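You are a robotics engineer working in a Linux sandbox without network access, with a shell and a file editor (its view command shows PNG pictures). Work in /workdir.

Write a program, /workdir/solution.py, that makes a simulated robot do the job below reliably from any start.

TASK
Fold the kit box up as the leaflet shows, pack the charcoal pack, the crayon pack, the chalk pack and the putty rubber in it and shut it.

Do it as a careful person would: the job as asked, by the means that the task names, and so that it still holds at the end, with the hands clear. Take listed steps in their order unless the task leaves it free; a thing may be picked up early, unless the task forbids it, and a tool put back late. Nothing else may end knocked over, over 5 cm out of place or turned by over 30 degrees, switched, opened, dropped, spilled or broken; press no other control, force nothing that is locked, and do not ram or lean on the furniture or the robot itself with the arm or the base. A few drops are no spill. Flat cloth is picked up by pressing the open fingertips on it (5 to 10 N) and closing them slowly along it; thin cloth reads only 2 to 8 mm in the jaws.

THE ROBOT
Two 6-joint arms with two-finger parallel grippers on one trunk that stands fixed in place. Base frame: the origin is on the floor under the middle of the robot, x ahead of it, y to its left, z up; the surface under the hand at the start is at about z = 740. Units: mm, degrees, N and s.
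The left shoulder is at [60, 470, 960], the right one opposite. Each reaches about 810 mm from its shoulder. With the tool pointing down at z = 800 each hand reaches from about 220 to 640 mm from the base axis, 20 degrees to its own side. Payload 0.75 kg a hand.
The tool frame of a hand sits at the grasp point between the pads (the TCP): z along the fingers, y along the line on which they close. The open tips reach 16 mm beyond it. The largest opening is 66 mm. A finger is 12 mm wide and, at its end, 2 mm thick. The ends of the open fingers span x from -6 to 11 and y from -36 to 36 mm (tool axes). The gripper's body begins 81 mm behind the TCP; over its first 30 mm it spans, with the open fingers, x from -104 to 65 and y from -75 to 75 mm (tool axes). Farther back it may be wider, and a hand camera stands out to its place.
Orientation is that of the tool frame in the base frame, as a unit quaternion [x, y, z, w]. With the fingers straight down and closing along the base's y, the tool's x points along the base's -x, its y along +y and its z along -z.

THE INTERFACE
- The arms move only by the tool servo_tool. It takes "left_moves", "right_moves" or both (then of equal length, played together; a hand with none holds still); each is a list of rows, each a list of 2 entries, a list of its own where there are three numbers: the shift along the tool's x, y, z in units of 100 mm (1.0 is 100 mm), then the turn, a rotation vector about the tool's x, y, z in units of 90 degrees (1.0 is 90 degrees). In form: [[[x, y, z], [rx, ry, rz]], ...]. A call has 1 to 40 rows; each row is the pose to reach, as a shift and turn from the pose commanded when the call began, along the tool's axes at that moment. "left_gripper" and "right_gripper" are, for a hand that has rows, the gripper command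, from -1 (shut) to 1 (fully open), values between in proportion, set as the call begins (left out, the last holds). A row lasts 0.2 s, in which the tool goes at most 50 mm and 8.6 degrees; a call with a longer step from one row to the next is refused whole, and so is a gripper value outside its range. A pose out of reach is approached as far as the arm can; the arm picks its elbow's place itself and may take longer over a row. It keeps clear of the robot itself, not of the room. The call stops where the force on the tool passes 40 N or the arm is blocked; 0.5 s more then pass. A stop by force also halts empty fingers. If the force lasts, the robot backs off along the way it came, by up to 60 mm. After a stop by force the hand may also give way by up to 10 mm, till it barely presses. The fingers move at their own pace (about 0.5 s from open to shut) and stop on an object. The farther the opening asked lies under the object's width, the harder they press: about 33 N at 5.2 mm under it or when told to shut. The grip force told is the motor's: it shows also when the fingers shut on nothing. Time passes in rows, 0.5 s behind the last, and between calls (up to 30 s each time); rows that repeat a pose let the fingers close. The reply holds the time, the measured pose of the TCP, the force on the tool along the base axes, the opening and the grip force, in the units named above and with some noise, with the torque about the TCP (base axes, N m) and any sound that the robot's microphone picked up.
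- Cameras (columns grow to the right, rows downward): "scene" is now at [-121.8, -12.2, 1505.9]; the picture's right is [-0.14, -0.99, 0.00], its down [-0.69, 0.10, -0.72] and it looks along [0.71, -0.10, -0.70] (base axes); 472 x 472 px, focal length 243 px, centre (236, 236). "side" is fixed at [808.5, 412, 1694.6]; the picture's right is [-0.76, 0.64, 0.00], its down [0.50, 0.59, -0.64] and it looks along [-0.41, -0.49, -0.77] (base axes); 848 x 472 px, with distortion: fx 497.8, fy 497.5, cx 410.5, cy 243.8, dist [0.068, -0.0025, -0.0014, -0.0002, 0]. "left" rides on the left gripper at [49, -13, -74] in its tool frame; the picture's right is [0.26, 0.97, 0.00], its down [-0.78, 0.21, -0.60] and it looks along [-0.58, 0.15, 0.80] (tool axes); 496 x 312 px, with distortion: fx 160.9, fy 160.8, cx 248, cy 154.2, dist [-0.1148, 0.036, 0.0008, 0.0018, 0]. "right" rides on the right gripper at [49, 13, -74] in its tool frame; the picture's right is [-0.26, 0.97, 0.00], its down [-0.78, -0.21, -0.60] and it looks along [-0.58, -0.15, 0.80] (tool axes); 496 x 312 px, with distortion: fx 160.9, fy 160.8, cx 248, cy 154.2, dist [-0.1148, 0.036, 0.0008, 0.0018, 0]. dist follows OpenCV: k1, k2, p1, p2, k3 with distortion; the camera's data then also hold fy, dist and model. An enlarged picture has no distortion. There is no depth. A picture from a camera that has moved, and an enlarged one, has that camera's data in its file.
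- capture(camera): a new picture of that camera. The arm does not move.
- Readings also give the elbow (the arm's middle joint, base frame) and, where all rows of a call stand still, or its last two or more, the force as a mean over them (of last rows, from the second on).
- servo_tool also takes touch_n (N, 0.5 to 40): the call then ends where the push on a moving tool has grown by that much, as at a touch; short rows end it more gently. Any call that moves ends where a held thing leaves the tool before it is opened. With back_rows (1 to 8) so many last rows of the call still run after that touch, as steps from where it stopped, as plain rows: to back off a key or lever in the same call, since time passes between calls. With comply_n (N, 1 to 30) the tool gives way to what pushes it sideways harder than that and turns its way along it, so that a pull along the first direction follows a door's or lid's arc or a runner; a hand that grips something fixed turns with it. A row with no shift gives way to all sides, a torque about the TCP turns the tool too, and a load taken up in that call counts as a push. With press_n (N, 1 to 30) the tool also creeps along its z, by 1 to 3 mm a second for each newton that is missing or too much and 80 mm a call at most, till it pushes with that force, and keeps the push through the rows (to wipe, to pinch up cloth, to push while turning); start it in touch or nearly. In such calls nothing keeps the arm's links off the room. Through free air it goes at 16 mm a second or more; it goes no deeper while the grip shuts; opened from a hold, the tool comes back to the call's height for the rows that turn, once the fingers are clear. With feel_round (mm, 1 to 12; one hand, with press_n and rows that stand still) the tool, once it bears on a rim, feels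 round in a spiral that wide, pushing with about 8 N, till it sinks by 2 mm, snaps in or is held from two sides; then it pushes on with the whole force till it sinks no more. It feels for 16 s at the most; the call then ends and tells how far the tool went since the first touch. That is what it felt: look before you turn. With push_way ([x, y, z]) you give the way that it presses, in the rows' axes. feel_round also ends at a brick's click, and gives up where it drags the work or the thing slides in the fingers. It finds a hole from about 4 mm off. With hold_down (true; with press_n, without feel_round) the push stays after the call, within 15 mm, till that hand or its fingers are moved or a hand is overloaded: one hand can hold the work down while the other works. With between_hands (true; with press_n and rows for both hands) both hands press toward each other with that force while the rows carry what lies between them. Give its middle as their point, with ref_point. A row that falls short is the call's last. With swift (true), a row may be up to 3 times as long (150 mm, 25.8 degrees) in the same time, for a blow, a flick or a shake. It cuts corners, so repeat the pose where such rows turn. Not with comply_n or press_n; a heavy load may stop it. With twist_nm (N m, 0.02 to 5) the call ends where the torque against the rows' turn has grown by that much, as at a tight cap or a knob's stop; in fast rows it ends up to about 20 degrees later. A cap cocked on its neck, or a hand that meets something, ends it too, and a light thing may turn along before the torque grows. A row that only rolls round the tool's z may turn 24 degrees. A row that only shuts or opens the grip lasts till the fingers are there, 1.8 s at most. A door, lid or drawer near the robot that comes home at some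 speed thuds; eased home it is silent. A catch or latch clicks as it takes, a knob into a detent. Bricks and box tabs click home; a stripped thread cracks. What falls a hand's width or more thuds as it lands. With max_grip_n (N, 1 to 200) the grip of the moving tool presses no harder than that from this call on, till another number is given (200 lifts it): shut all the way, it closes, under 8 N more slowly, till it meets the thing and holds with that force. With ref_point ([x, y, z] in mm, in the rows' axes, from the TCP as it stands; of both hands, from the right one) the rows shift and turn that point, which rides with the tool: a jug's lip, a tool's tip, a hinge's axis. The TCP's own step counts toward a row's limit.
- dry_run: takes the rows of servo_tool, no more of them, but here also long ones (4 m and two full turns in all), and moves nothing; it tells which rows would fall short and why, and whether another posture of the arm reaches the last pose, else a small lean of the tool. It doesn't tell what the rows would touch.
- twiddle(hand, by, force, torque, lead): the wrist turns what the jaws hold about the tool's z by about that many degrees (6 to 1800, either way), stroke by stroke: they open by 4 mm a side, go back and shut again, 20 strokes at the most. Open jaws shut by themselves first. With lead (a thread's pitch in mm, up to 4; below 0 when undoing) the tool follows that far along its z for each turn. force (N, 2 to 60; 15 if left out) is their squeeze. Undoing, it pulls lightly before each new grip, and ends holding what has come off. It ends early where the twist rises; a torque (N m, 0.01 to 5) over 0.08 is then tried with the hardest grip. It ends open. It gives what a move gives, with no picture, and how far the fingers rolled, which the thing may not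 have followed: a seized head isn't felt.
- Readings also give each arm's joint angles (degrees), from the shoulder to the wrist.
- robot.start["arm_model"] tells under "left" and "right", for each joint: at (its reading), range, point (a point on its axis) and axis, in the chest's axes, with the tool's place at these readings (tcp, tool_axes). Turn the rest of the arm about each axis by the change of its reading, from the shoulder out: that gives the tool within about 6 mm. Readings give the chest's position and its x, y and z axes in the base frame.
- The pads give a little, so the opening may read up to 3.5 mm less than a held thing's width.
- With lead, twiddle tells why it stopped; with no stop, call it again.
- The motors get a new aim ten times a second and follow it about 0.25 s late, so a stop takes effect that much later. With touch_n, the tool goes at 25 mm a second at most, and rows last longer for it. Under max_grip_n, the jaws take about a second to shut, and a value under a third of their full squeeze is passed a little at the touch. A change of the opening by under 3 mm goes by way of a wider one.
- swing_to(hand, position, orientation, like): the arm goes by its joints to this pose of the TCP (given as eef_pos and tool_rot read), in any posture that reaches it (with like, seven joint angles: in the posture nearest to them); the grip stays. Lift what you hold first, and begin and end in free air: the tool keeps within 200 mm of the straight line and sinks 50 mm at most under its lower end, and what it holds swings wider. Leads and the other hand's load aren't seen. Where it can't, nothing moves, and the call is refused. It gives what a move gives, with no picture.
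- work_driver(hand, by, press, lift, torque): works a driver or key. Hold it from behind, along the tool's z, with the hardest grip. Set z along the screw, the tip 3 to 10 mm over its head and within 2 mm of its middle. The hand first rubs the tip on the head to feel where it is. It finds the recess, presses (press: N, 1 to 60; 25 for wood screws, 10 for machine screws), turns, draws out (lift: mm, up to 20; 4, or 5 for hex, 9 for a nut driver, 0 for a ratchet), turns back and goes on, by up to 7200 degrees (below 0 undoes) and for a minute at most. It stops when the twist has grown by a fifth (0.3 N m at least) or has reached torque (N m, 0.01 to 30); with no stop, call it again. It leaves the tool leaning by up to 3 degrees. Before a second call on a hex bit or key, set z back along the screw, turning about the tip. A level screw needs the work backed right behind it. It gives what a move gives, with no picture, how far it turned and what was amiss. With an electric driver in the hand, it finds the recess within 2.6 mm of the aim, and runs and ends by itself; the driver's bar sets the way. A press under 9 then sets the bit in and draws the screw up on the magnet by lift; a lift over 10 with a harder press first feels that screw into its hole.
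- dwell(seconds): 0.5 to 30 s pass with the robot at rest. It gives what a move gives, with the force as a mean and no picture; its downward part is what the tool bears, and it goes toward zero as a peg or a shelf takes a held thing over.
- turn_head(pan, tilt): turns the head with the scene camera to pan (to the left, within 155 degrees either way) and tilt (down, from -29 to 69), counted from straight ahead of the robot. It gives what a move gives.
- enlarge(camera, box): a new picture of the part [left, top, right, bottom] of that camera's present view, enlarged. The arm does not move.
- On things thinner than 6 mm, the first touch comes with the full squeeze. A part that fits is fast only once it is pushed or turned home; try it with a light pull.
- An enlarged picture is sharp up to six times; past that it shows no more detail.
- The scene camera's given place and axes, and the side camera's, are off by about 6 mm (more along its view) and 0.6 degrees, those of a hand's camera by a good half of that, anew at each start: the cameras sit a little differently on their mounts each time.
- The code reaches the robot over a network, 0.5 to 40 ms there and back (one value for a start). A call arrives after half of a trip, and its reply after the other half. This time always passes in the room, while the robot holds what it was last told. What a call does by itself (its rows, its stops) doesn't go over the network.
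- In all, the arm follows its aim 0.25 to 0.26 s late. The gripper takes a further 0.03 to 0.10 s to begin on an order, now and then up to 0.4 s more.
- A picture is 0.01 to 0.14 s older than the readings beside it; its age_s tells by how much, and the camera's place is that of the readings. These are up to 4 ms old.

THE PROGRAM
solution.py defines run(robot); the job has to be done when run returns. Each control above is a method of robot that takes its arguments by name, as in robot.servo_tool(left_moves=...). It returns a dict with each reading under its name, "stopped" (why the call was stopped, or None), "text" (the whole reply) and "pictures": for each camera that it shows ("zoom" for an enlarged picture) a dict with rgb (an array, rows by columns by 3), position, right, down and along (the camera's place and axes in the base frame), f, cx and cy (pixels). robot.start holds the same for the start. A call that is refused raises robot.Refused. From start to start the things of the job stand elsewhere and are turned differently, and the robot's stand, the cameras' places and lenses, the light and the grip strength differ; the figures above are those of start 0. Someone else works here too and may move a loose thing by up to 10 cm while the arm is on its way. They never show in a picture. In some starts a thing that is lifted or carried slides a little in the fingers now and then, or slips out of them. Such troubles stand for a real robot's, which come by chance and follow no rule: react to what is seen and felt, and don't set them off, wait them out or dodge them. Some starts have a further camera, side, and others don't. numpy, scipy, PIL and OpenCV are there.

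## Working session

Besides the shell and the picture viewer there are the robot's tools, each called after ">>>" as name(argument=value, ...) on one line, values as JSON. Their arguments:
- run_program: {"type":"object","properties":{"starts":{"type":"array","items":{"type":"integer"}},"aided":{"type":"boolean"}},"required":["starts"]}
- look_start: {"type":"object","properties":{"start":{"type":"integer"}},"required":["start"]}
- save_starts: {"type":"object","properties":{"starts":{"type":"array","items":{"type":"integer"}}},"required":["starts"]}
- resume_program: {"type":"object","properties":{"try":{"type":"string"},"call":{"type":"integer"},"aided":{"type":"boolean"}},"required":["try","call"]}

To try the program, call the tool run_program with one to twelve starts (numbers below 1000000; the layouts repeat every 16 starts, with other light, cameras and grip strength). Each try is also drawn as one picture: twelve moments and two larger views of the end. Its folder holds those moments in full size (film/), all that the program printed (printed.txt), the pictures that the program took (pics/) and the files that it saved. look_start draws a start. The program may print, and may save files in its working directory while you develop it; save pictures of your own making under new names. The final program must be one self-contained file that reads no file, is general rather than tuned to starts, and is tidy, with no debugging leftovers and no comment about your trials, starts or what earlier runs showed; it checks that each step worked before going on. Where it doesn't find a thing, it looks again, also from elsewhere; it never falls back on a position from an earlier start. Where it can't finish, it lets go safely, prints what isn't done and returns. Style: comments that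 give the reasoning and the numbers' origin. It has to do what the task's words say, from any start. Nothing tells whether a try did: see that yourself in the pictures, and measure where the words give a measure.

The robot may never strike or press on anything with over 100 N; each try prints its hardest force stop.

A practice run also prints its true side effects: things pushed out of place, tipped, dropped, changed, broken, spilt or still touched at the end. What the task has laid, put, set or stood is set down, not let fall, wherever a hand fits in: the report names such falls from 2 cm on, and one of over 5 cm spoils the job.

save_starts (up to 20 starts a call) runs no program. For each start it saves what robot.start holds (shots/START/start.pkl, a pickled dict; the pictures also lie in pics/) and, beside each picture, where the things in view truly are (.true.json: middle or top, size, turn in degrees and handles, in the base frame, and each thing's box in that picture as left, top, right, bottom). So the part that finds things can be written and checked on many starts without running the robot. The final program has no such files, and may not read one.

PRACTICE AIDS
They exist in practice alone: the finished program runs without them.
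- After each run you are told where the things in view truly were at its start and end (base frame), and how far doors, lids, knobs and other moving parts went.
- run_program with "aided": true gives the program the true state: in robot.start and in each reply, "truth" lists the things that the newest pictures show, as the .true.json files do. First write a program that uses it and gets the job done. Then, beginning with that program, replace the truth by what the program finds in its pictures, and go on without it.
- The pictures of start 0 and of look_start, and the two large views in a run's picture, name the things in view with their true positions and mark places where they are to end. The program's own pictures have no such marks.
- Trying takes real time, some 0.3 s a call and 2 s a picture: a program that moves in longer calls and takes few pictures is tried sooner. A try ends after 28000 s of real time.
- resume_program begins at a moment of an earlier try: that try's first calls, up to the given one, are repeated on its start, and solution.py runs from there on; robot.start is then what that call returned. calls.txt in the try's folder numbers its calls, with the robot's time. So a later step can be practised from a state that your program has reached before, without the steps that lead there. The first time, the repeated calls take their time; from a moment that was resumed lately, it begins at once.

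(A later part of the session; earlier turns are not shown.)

```bash
cd /workdir; cat tools/dev.py tools/x1.py tools/build.sh tools/mock2.py tools/load.py tools/mont.py; cat runs/027_start4/trace.txt | head -60; cat runs/026_start4/trace.txt | head -60
```

```text
# ---- development only
import pickle, time, os
np.set_printoptions(precision=1, suppress=True, linewidth=200)
TRUE_NAMES = {'side+': 'right side', 'side-': 'left side', 'front ear+': 'right front ear', 'front ear-': 'left front ear',
              'back ear+': 'right back ear', 'back ear-': 'left back ear', 'front': 'front wall', 'top': 'wall top',
              'inner': 'inner wall', 'back': 'back wall', 'lid': 'lid', 'wing+': 'right lid wing', 'wing-': 'left lid wing', 'flap': 'lid flap'}
BASE = Job if 'Job' in globals() else Folder


class Dev(BASE):
    def __init__(s, robot, resume=None):
        s.n = 0; s.truth = {}; s.t = 0; s.marks = {}; s.log = []
        if resume:
            run, mark = resume
            import glob
            d = pickle.load(open(glob.glob(f'/workdir/runs/{run}_*/marks.pkl')[0] if '_' not in run else f'/workdir/runs/{run}/marks.pkl', 'rb'))
            s.marks = {k: v for k, v in d.items() if k <= mark}; st = pickle.loads(d[mark])
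            s.robot = robot; s.known = Estimate(); s.known.__dict__.update(st.pop('known'))
            s.hands = Hand('left', s.known), Hand('right', s.known)
            for h, v in zip(s.hands, st.pop('hands')):
                h.__dict__.update(v); h.aim = Pose(*h.aim); h.sent = Pose(*h.sent)
            s.last_view = {}
            for k, v in st.pop('last_view').items():
                s.last_view[k] = View.__new__(View); s.last_view[k].__dict__.update(v)
            s.__dict__.update(st); s.n = mark
        else:
            super().__init__(robot); s.take(robot.start)
        s.t0 = time.time()

    def mark(s, text=''):
        st = {k: v for k, v in s.__dict__.items() if k not in ('robot', 'marks', 'log', 't0')}
        st['known'] = s.known.__dict__
        st['hands'] = [{k: tuple(v) if k in ('aim', 'sent') else v for k, v in h.__dict__.items() if k != 'known'} for h in s.hands]
        st['last_view'] = {k: {a: b for a, b in v.__dict__.items() if a not in ('rgb', 'warmth', 'green', 'light')} for k, v in s.last_view.items()}
        s.marks[s.n] = pickle.dumps(st); pickle.dump(s.marks, open('marks.pkl', 'wb')); pickle.dump(s.log, open('log.pkl', 'wb'))
        print(f'== MARK {s.n} t={s.t:.0f} real={time.time()-s.t0:.0f} {text}')

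    def take(s, r):
        s.t = r.get('t', s.t)
        for t in r.get('truth') or []: s.truth[t['name']] = dict(t, n=s.n)
        extra = [l for l in r['text'].split('\n') if not l.startswith(('t:', 'left_', 'right_', 'chest', 'head', 'stops so')) and 'joints allow' not in l and l.strip()]
        if extra and s.n and not r.get('pictures') and not r.get('stopped'): print('TEXT', s.n, extra)
        if 'left_eef_pos' in r and s.n:
            for h in s.hands: s.log.append((s.n, h.side, h.read, tuple(getattr(s, 'sending', {}).get(h.name, h.sent)), h.force, r[h.name + '_moment'], h.aim.push))
        if r.get('stopped'): print('STOP', s.n, r['stopped'])

    def call(s, control, **kw):
        s.n += 1; s.sending = {}
        for h in s.hands:
            if control == 'servo_tool' and h.name + '_moves' in kw:
                t, w = kw[h.name + '_moves'][-1]; s.sending[h.name] = (h.sent.p + h.sent.R @ t * 100, h.sent.R @ turn(np.array(w) * 90))
        try: r = super().call(control, **kw)
        except s.robot.Refused as e:
            print('REFUSED', s.n, control, str(e)[:150]); raise
        s.take(r); return r

    def view_of(s, camera, picture):
        v = super().view_of(camera, picture); v.n = s.n; v.source = picture; return v

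    def update(s, views, reaches):
        rec = dict(n=s.n, state=s.known.state.copy(), cov=s.known.cov.copy(), reaches=reaches, truth=dict(s.truth),
                   views=[(v.camera, v.source, v.joints, v.spheres) for v in views])
        ok = super().update(views, reaches)
        rec['after'] = s.known.state.copy(); pickle.dump(rec, open(f'look{s.n:04d}.pkl', 'wb'))
        s.compare('update %s' % ok, views[0].n); return ok

    def true_angle(s, name):
        t = s.truth.get('kit box ' + TRUE_NAMES[name]); return t and (t['now'], t['n'])

    def compare(s, text, since=0):
        b = s.known.box; t = s.truth.get('kit box'); out = f'[{s.n}] {text} box {b.origin[:2]} {b.yaw:.1f}'
        if t: out += f" true {t['centre'][:2]} {t['yaw']} tilt {t['tilt']}"
        for k in CREASES:
            a = s.true_angle(k); a = a[0] if a and a[1] >= since else None
            if abs(b.angles[k]) > 1.5 and a is not None or (a is not None and abs(a) > 1.5): out += f' | {k} {b.angles[k]:.0f}/{a:.0f}'
        print(out)

    def peek(s, point, half=90, cam='side'):
        if cam == 'side' and not hasattr(s, 'side'):
            s.side = None
        c = s.side if cam == 'side' and s.side else None
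        if c is None: return s.close_up(np.array([point - half, point + half]))
        d = point - c['position']; z = d @ c['along']; u = c['cx'] + c['f'] * (d @ c['right']) / z; v = c['cy'] + c['f'] * (d @ c['down']) / z
        k = c['f'] * half / z; H, W = c['shape']
        s.call('enlarge', camera='side', box=[int(max(0, u - k * W / H)), int(max(0, v - k)), int(min(W, u + k * W / H)), int(min(H, v + k))])

    def trace(s, hand, text, name=None, picture=False):
        b = s.known.box; now = hand.now; extra = ''
        if picture or PEEK:
            s.peek(now.p)
            for k in ([name] if isinstance(name, str) else name or []):
                a = s.true_angle(k); extra += f' {k}={a[0]:.0f}' if a and a[1] == s.n else f' {k}=?'
            t = s.truth.get('kit box')
            if t and t['n'] == s.n: extra += f" box {t['centre']} {t['yaw']} {t['tilt']}"
        print(f'[{s.n}] {hand.name[0]} {text}: err', (now.p - hand.aim.p) @ b.axes, 'F', hand.force @ b.axes, f'w {hand.width}' + extra)

    def sync_truth(s, *names):
        for k in names:
            a = s.true_angle(k)
            if a: s.known.set_crease(k, a[0], 3)

PEEK = False
def begin(robot, resume=None):
    d = Dev(robot, resume)
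    c = robot.start.get('pictures', {}).get('side')
    if c and not resume: d.side = dict({k: np.array(v) for k, v in c.items() if k != 'rgb'}, shape=c['rgb'].shape[:2])
    return d


def quiet(f):
    """keeps the reply short: the print-out goes to a file"""
    def run(robot):
        import sys, traceback
        out = sys.stdout; sys.stdout = open('trace.txt', 'w', buffering=1)
        try: f(robot)
        except BaseException:
            tb = traceback.format_exc(); print(tb); sys.stdout = out; print(tb[-500:])
        sys.stdout = out
    return run
@quiet
def run(robot):
    global PEEK
    d = begin(robot, ('025', 50)) if robot.start['t'] else begin(robot)
    if not d.n: d.calibrate(); d.drag(405, 80, 180)
    for name, width, spots, wanted in (('side+', 53, (0, -30, 30), 90), ('side-', 53, (0, -30, 30), 90), ('wing+', 45, (0, -25, 25), 95)):
        h = d.bend(name, width, spots, wanted)
        at = d.known.box.crease(name)[0] + 20 * UP
        d.peek(at); d.sync_truth(name)
        views = d.survey(h, [at], 2)
        assert d.update(views, (12, 8, 5, 3)); d.mark(name)
#!/bin/bash
cd /workdir; cat src/a_geom.py src/b_card.py src/c_see.py src/c2_find.py src/d_move.py src/d2_look.py src/e_*.py "$@" > solution.py; python -m py_compile solution.py
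"""kinematic stand-in with a flat-shaded rendering: catches crashes before a real try"""
import sys, pickle, json, glob, runpy, numpy as np, cv2, os
from scipy.spatial.transform import Rotation as Rot
G={}; exec(open('/workdir/solution.py').read(),G)
class Refused(Exception): pass
class Mock:
    Refused=Refused
    def __init__(s,n):
        s.start=pickle.load(open(f'/workdir/shots/{n}/start.pkl','rb')); s.t=0; s.st={}; s.mount={}; s.calls=0
        T={t['name']:t for f in glob.glob(f'/workdir/shots/{n}/pics/*.true.json') for t in json.load(open(f))['things']}
        s.box=G['Box'](*T['kit box']['centre'][:2],T['kit box']['yaw'],{}); s.follow=None
        for h,side in (('left',1),('right',-1)):
            p,R=np.array(s.start[h+'_eef_pos']),Rot.from_quat(s.start[h+'_tool_rot']).as_matrix(); q=G['arm_joints'](side,p,R)[0]
            cp,cR=G['arm_chain'](side,q-G['joint_load'](side,q)[0])[:2]; s.st[h]=dict(p=cp,R=cR,w=66.,qm=q,side=side)
            c=s.start['pictures'][h]; s.mount[h]=((np.array(c['position'])-p)@R,R.T@np.column_stack([c['right'],c['down'],c['along']]))
    def upd(s,h):
        a=s.st[h]; q,m=G['arm_joints'](a['side'],a['p'],a['R'])
        if m<-4: print('!! limit',h,q,m)
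        sag,f=G['joint_load'](a['side'],q); a['qm']=np.clip(a['qm'],q+sag-f,q+sag+f)
    def pose(s,h): return G['arm_chain'](s.st[h]['side'],s.st[h]['qm'])[:2]
    def reply(s):
        s.calls+=1; r=dict(s.start); r['t']=s.t; r['text']=''; r['pictures']={}
        for h,a in s.st.items():
            p,R=s.pose(h); low=min((p+R@np.array([2.5,k*a['w']/2,16]))[2] for k in (-1,1)); d=max(0,743-low)
            r[h+'_eef_pos']=(p+[0,0,d]).tolist(); r[h+'_tool_rot']=Rot.from_matrix(R).as_quat().tolist(); r[h+'_width']=a['w']; r[h+'_ft_force']=[0,0,d]
        return r
    def swing_to(s,hand,position,orientation,like=None):
        a=s.st[hand]; a['p']=np.array(position); a['R']=Rot.from_quat(orientation).as_matrix(); s.upd(hand); s.t+=1; return s.reply()
    def servo_tool(s,**kw):
        for h,a in s.st.items():
            if h+'_moves' not in kw: continue
            p0,R0=a['p'],a['R']; assert 1<=len(kw[h+'_moves'])<=40
            for t,w in kw[h+'_moves']:
                p=p0+R0@np.array(t)*100; R=R0@Rot.from_rotvec(np.array(w)*np.pi/2).as_matrix()
                if np.linalg.norm(p-a['p'])>50 or np.degrees(Rot.from_matrix(a['R'].T@R).magnitude())>8.6: raise Refused('row too long')
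                a['p'],a['R']=p,R; s.upd(h)
            if h+'_gripper' in kw: a['w']=(kw[h+'_gripper']+1)*33
            n=len(kw[h+'_moves'])
        s.t+=.5+.2*n; return s.reply()
    def draw(s,c):
        import gc
        if s.follow is None: s.follow=[o for o in gc.get_objects() if isinstance(o,G['Rig'])][0]
        box=s.follow.known.box if s.follow.box_found and s.calls>12 else s.box
        H,W=c['rgb'].shape[:2]; im=np.zeros((H,W,3),np.uint8); im[:]=(90,110,135); A=np.column_stack([c['right'],c['down'],c['along']])
        uv=np.stack(np.meshgrid(np.arange(W)+.5,np.arange(H)+.5),-1).reshape(-1,2); rays=np.c_[(uv-[c['cx'],c['cy']])/c['f'],np.ones(len(uv))]@A.T
        im.reshape(-1,3)[np.isfinite(box.first_hit(np.array(c['position']),rays))]=(170,135,95)
        return dict({k:v for k,v in c.items() if k not in('dist','fy')},rgb=im)
    def capture(s,camera):
        r=s.reply(); c=dict(s.start['pictures'][camera])
        if camera in s.st:
            p,R=s.pose(camera); A=R@s.mount[camera][1]; c.update(position=p+R@s.mount[camera][0],right=A[:,0],down=A[:,1],along=A[:,2])
        r['pictures']={camera:s.draw(c)}; return r
    def enlarge(s,camera,box):
        r=s.reply(); c=dict(s.start['pictures'][camera]); k=c['rgb'].shape[1]/(box[2]-box[0])
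        c.update(f=c['f']*k,cx=(c['cx']-box[0])*k,cy=(c['cy']-box[1])*k); r['pictures']={'zoom':s.draw(c)}; return r
    def dwell(s,seconds): s.t+=seconds; return s.reply()
    def turn_head(s,pan,tilt): return s.reply()
if __name__=='__main__':
    os.makedirs('/tmp/mock',exist_ok=True); os.chdir('/tmp/mock')
    m=Mock(int(sys.argv[1])); G['run'](m); print('mock ok, t=',m.t,'calls',m.calls)
import glob
SRC=''.join(open(f).read() for f in [f'/workdir/src/{n}.py' for n in 'a_geom b_card c_see c2_find d_move d2_look e_job'.split()] if glob.glob(f))
exec(SRC)
import pickle, json, time
np.set_printoptions(precision=1,suppress=True,linewidth=200)
def truth_of(n):
    T={}
    for f in glob.glob(f'/workdir/shots/{n}/pics/*.true.json'):
        for t in json.load(open(f))['things']: T[t['name']]=t
    return T
import sys
from PIL import Image, ImageDraw
def mont(files,out,cols=3,w=560):
    ims=[Image.open(f).convert('RGB') for f in files]
    ims=[im.resize((w,int(im.height*w/im.width)),Image.LANCZOS) for im in ims]
    h=max(im.height for im in ims); rows=(len(ims)+cols-1)//cols
    W=Image.new('RGB',(w*cols,h*rows))
    for i,im in enumerate(ims):
        ImageDraw.Draw(im).text((3,3),files[i].split('/')[-1][:-4],fill=(255,255,0)); W.paste(im,((i%cols)*w,(i//cols)*h))
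    W.save(out)
if __name__=='__main__':
    mont(sys.argv[3:],'/workdir/pics/m.png',int(sys.argv[1]),int(sys.argv[2]))
[53] l closed D 7.0: err [-0.1 -0.4  0.3] F [ 4.3 -7.8 19.2] w 60.2
[56] l held 38: err [-3.4 -0.  -0.2] F [-0.3 -0.2 15.8] w 51.9 side+=2 box [408.0, 74.0, 741.0] -177.0 0
[60] l rest est 15: err [-0.6  0.1 -0.2] F [-4.7  7.4 -4.6] w 65.8 side+=2 box [409.0, 74.0, 741.0] -177.0 0
[62] l rock 52.4: err [3.8 0.  1.3] F [ 1.1  2.8 11.8] w 59.0
[63] l rock 52.0: err [ 3.8 -0.2  0.1] F [  8.1 -10.4  19.3] w 58.0
[64] l rock 51.0: err [ 4.5 -0.2  1.2] F [ 0.5  3.6 10. ] w 55.9
[65] l rock 48.9: err [ 4.1  0.6 -0.1] F [ 6.4 -8.2 19. ] w 55.0
[66] l rock 48.0: err [4.8 0.3 1.3] F [ 1.4  4.3 10.1] w 53.4
[67] l rock 46.4: err [ 4.6  0.4 -0.2] F [ 8.1 -7.9 19.5] w 51.5
[68] l rock 44.5: err [5.  0.4 1.5] F [ 1.1  3.1 11.3] w 50.7
[69] l rock 43.7: err [ 4.7  0.6 -0.2] F [ 7.7 -7.9 18.8] w 50.1
[70] l rock 43.1: err [4.4 0.1 1.4] F [ 0.8  3.6 10.7] w 49.5
[71] l rock 42.5: err [3.6 0.4 0. ] F [ 6.4 -6.8 18.2] w 48.7
[73] l tilted D 9: err [-1.   0.8  0.6] F [ 1.3 -0.4 17.3] w 45.4 side+=1 box [419.0, 75.0, 741.0] -177.0 0
[75] l held 86: err [-2.1  0.5 -1.3] F [ 1.6  0.  14.5] w 40.4 side+=1 box [419.0, 75.0, 741.0] -177.0 0
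[81] l rest est 41: err [ 0.2 -1.4 -1.5] F [-3.1  5.8 -5.8] w 65.6 side+=2 box [406.0, 79.0, 741.0] -176.0 0
[83] l rock 51.5: err [ 1.3 -0.3  1.7] F [-1.   4.6  8. ] w 53.0
[84] l rock 46.0: err [ 2.4 -0.4 -0.1] F [ 5.7 -8.1 18.5] w 46.0
[85] l rock 39.0: err [ 2.3 -1.5  1.8] F [-0.6  1.2 11.7] w 39.2
[86] l rock 32.2: err [ 2.2 -1.1  0. ] F [ 5.7 -8.8 18.4] w 31.5
[88] l tilted D 20: err [ 0.5 -0.2  1. ] F [ 8.  -7.8 19.6] w 29.1 side+=2 box [406.0, 78.0, 741.0] -176.0 0
[90] l held 117: err [ 0.3 -0.2  0.9] F [ 7.1 -7.2 17.9] w 29.0 side+=2 box [406.0, 78.0, 741.0] -176.0 0
[96] l rest est 59: err [ 0.8 -0.4 -1.6] F [-4.2  6.1 -5.4] w 65.9 side+=2 box [390.0, 79.0, 741.0] -175.0 0
[98] l rock 50.7: err [ 0.8 -0.2  1.9] F [-3.   4.2  6.2] w 51.7
[99] l rock 44.7: err [ 1.5 -0.   0.2] F [ 5.7 -7.4 17.6] w 44.3
[100] l rock 38.5: err [-0.4 -1.7  1.9] F [-1.9  4.2  7.3] w 39.3
[102] l tilted D 32: err [-2.5 -1.   0.6] F [ 5.2 -6.4 17.6] w 35.8 side+=2 box [391.0, 79.0, 741.0] -175.0 0
[103] l closing 28.5: err [ 0.  -1.6  0.8] F [ 11.1 -11.   22. ] w 25.2
[104] l closing 21.2: err [ 0.7 -2.   0.8] F [ 12.6 -10.6  20.9] w 17.7
[105] l closing 13.9: err [ 1.2 -2.2  0.2] F [ 11.6 -12.5  21.9] w 10.0
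[106] l closing 6.7: err [ 2.3 -1.6  1.9] F [10.  -9.5 23.6] w 6.9
[108] l held 152: err [ 1.9 -1.2  1.9] F [ 13.9 -11.4  25.5] w 6.7 side+=2 box [391.0, 79.0, 741.0] -175.0 0
[119] update False box [407.1  75.6] -177.1 true [378.0, 76.0] -174.0 tilt 0 | side+ 2/2
Traceback (most recent call last):
  File "solution.py", line 1119, in run
    try: f(robot)
         ~^^^^^^^
  File "solution.py", line 1134, in run
    assert d.update(views, (12, 8, 5, 3)); d.mark(name)
           ~~~~~~~~^^^^^^^^^^^^^^^^^^^^^^
AssertionError
cat: runs/026_start4/trace.txt: No such file or directory
```

View /workdir/start0/pics/000_scene.png

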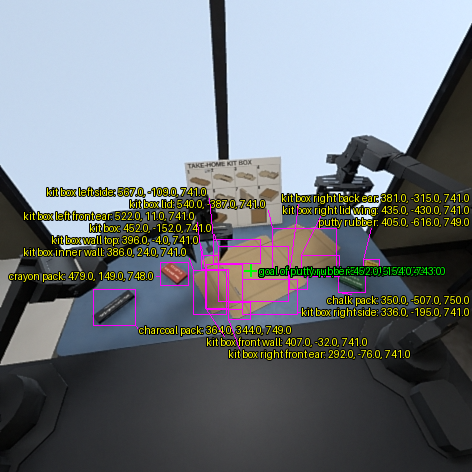

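```bash
cd /workdir; ls pics | head -80; ls runs/027_start4 runs/027_start4/pics | head -60; ls runs/026_start4; cat runs/026_start4/printed.txt | head -70
```

```text
all_scene.png
leaflet.png
m.png
o.png
runs/027_start4:
calls.txt
film
film.png
look0119.pkl
pics
printed.txt
solution.py
trace.txt

runs/027_start4/pics:
072_left.json
072_left.png
080_zoom.json
080_zoom.png
084_zoom.json
084_zoom.png
099_zoom.json
099_zoom.png
101_zoom.json
101_zoom.png
108_zoom.json
108_zoom.png
116_zoom.json
116_zoom.png
118_zoom.json
118_zoom.png
125_zoom.json
125_zoom.png
131_zoom.json
131_zoom.png
139_zoom.json
139_zoom.png
146_zoom.json
146_zoom.png
149_left.json
149_left.png
151_left.json
151_left.png
calls.txt
film
film.png
pics
printed.txt
solution.py
[53] l closed D 7.0 nominal 60.0: err [ 0.1 -0.5  0.5] rot [ 0.   0.1 -0.6] F [ 6.7 -6.8 19. ] w 59.4
[54] l held 35 tilt 31 w 58.4: err [-0.7  0.5  1. ] rot [ 0.3  0.1 -0.6] F [ 7.9 -4.2 16.6] w 56.3
[56] l held: err [-0.8  0.5  1.1] rot [ 0.3  0.  -0.4] F [ 5.4 -4.2 16.6] w 56.3 side+=38 box [409.0, 74.0, 741.0] -177.0 0
[59] l rest est 14: err [-0.1 -0.2 -0.3] rot [-0.1 -0.2  0. ] F [-5.5  7.6 -4.2] w 65.9 side+=17 box [409.0, 75.0, 741.0] -177.0 0
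[61] l closed D 8.6 nominal 59.5: err [ 0.6 -0.1  0.8] rot [-0.2 -0.3 -0.1] F [ 6.2 -8.  20.9] w 57.2
[62] l held 64 tilt 43 w 53.2: err [-0.3  0.5  1.4] rot [ 0.1  0.2 -0.2] F [ 9.1 -6.5 19.5] w 52.0
[64] l held: err [-0.6  0.5  1.5] rot [ 0.1 -0.2 -0.2] F [ 8.4 -4.8 19.5] w 52.6 side+=66 box [409.0, 75.0, 741.0] -177.0 0
[67] l rest est 30: err [ 0.2 -0.3 -0.4] rot [-0.3 -0.4 -0. ] F [-4.6  7.9 -5.2] w 65.8 side+=35 box [411.0, 74.0, 742.0] -177.0 0
[69] l held 38 tilt 6 w 56.9: err [-0.8  0.2  0.7] rot [ 0.  -0.  -0.6] F [ 6.6 -6.8 18.6] w 56.3
[70] l held 63 tilt 25 w 52.6: err [-0.9  0.5  1.2] rot [ 0.5  0.4 -0.4] F [ 5.8 -5.1 18.6] w 52.2
[71] l held 80 tilt 38 w 48.8: err [-0.   0.8  1.8] rot [ 0.7 -0.1 -0.5] F [ 8.5 -4.6 18.6] w 46.9
[72] l held 88 tilt 45 w 46.6: err [4.6 1.7 3.7] rot [ 0.5 -0.5 -0.8] F [13.  -8.7 22.9] w 51.3
[74] l held: err [4.5 2.  3.5] rot [ 0.3 -0.9 -0.8] F [12.3 -7.2 21.9] w 50.6 side+=56 box [417.0, 73.0, 741.0] -177.0 0
[77] l rest est 44: err [ 0.2 -0.6 -0.6] rot [-0.1 -0.5 -0. ] F [-4.   7.5 -4.4] w 66.0 side+=37 box [418.0, 73.0, 741.0] -177.0 0
[79] l held 52 tilt 6 w 55.9: err [-0.6 -0.1  1.1] rot [-0.1 -0.2 -0.5] F [ 4.6 -5.6 19.4] w 55.8
[80] l held 70 tilt 17 w 50.5: err [ 0.5 -0.1  1.5] rot [ 0.3  0.3 -0.4] F [ 8.4 -8.1 19.9] w 53.4
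[81] l held 79 tilt 23 w 47.2: err [ 0.9 -0.   2.4] rot [ 0.2 -0.2 -0.2] F [ 8.4 -7.6 20.5] w 51.9
[82] l held 87 tilt 28 w 43.6: err [1.3 0.4 3.3] rot [ 0.2 -0.4 -0.4] F [10.8 -9.3 22.6] w 50.2
[83] l held 96 tilt 33 w 39.7: err [1.8 0.6 4.3] rot [ 0.2 -0.4 -0.4] F [ 12.4 -10.4  23.1] w 48.7
[84] l held 105 tilt 38 w 35.4: err [4.  1.5 3.8] rot [ 0.5 -0.5 -0.8] F [14.5 -9.9 23.4] w 39.2
[86] l held: err [3.6 1.7 3.8] rot [ 0.5 -0.5 -1. ] F [10.5 -7.9 23.3] w 39.2 side+=74 box [427.0, 71.0, 741.0] -178.0 0
STOP 87 stopped in row 2 (left hand): the force on the tool passed its limit at 40 N (the readings are from after the stop); the commanded pose is now the measured one
Traceback (most recent call last):
  File "solution.py", line 1112, in run
    h = d.bend(name, width, spots, wanted)
  File "solution.py", line 989, in bend
    self.move(hand, [pose(inset, tilt, opening, 10)], opening, max_grip_n=200)
    ~~~~~~~~~^^^^^^^^^^^^^^^^^^^^^^^^^^^^^^^^^^^^^^^^^^^^^^^^^^^^^^^^^^^^^^^^^
  File "solution.py", line 674, in move
    return self.move_together([hand], [[pose] for pose in way], step, **options)
           ~~~~~~~~~~~~~~~~~~^^^^^^^^^^^^^^^^^^^^^^^^^^^^^^^^^^^^^^^^^^^^^^^^^^^
  File "solution.py", line 696, in move_together
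    raise Trouble(reply['stopped'] or 'a pose was not reached')
<run_path>.Trouble: stopped in row 2 (left hand): the force on the tool passed its limit at 40 N (the readings are from after the stop); the commanded pose is now the measured one
```

View /workdir/pics/leaflet.png

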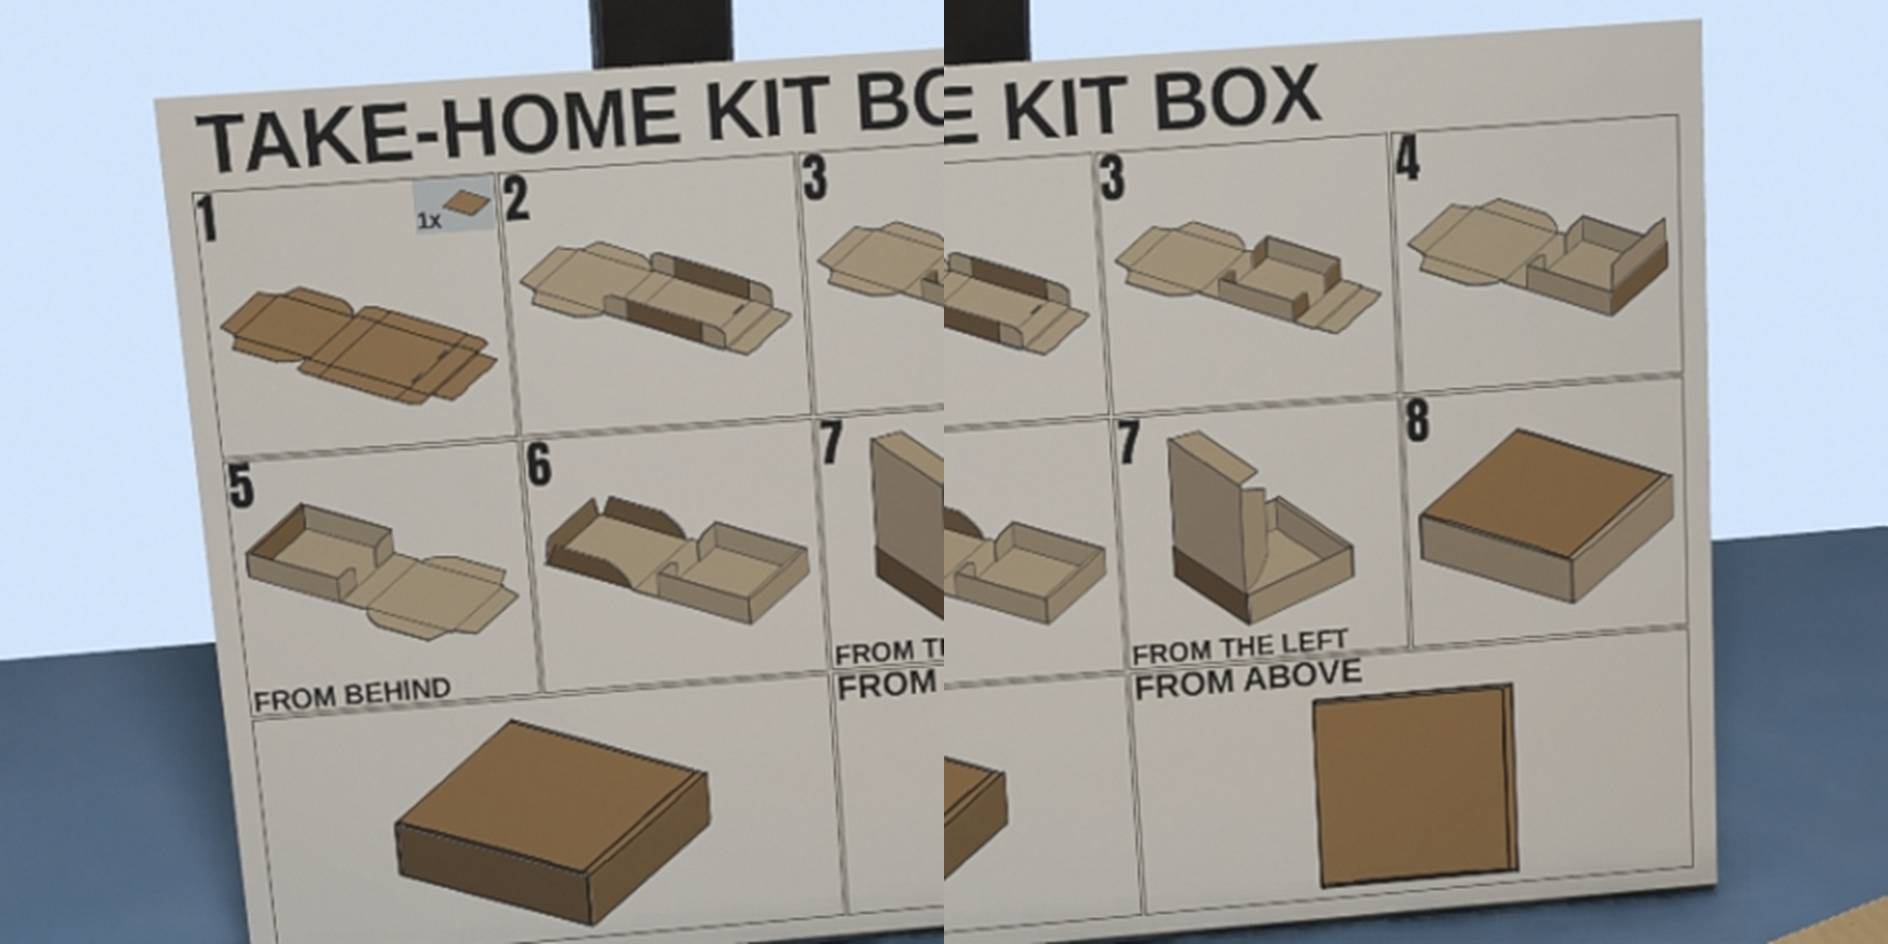

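```bash
cd /workdir; python tools/mont.py 3 520 runs/027_start4/pics/080_zoom.png runs/027_start4/pics/084_zoom.png runs/026_start4/pics/*zoom.png; ls runs/026_start4/pics
```

```text
071_left.json
071_left.png
079_zoom.json
079_zoom.png
082_zoom.json
082_zoom.png
088_zoom.json
088_zoom.png
091_zoom.json
091_zoom.png
099_zoom.json
099_zoom.png
102_zoom.json
102_zoom.png
112_zoom.json
112_zoom.png
```

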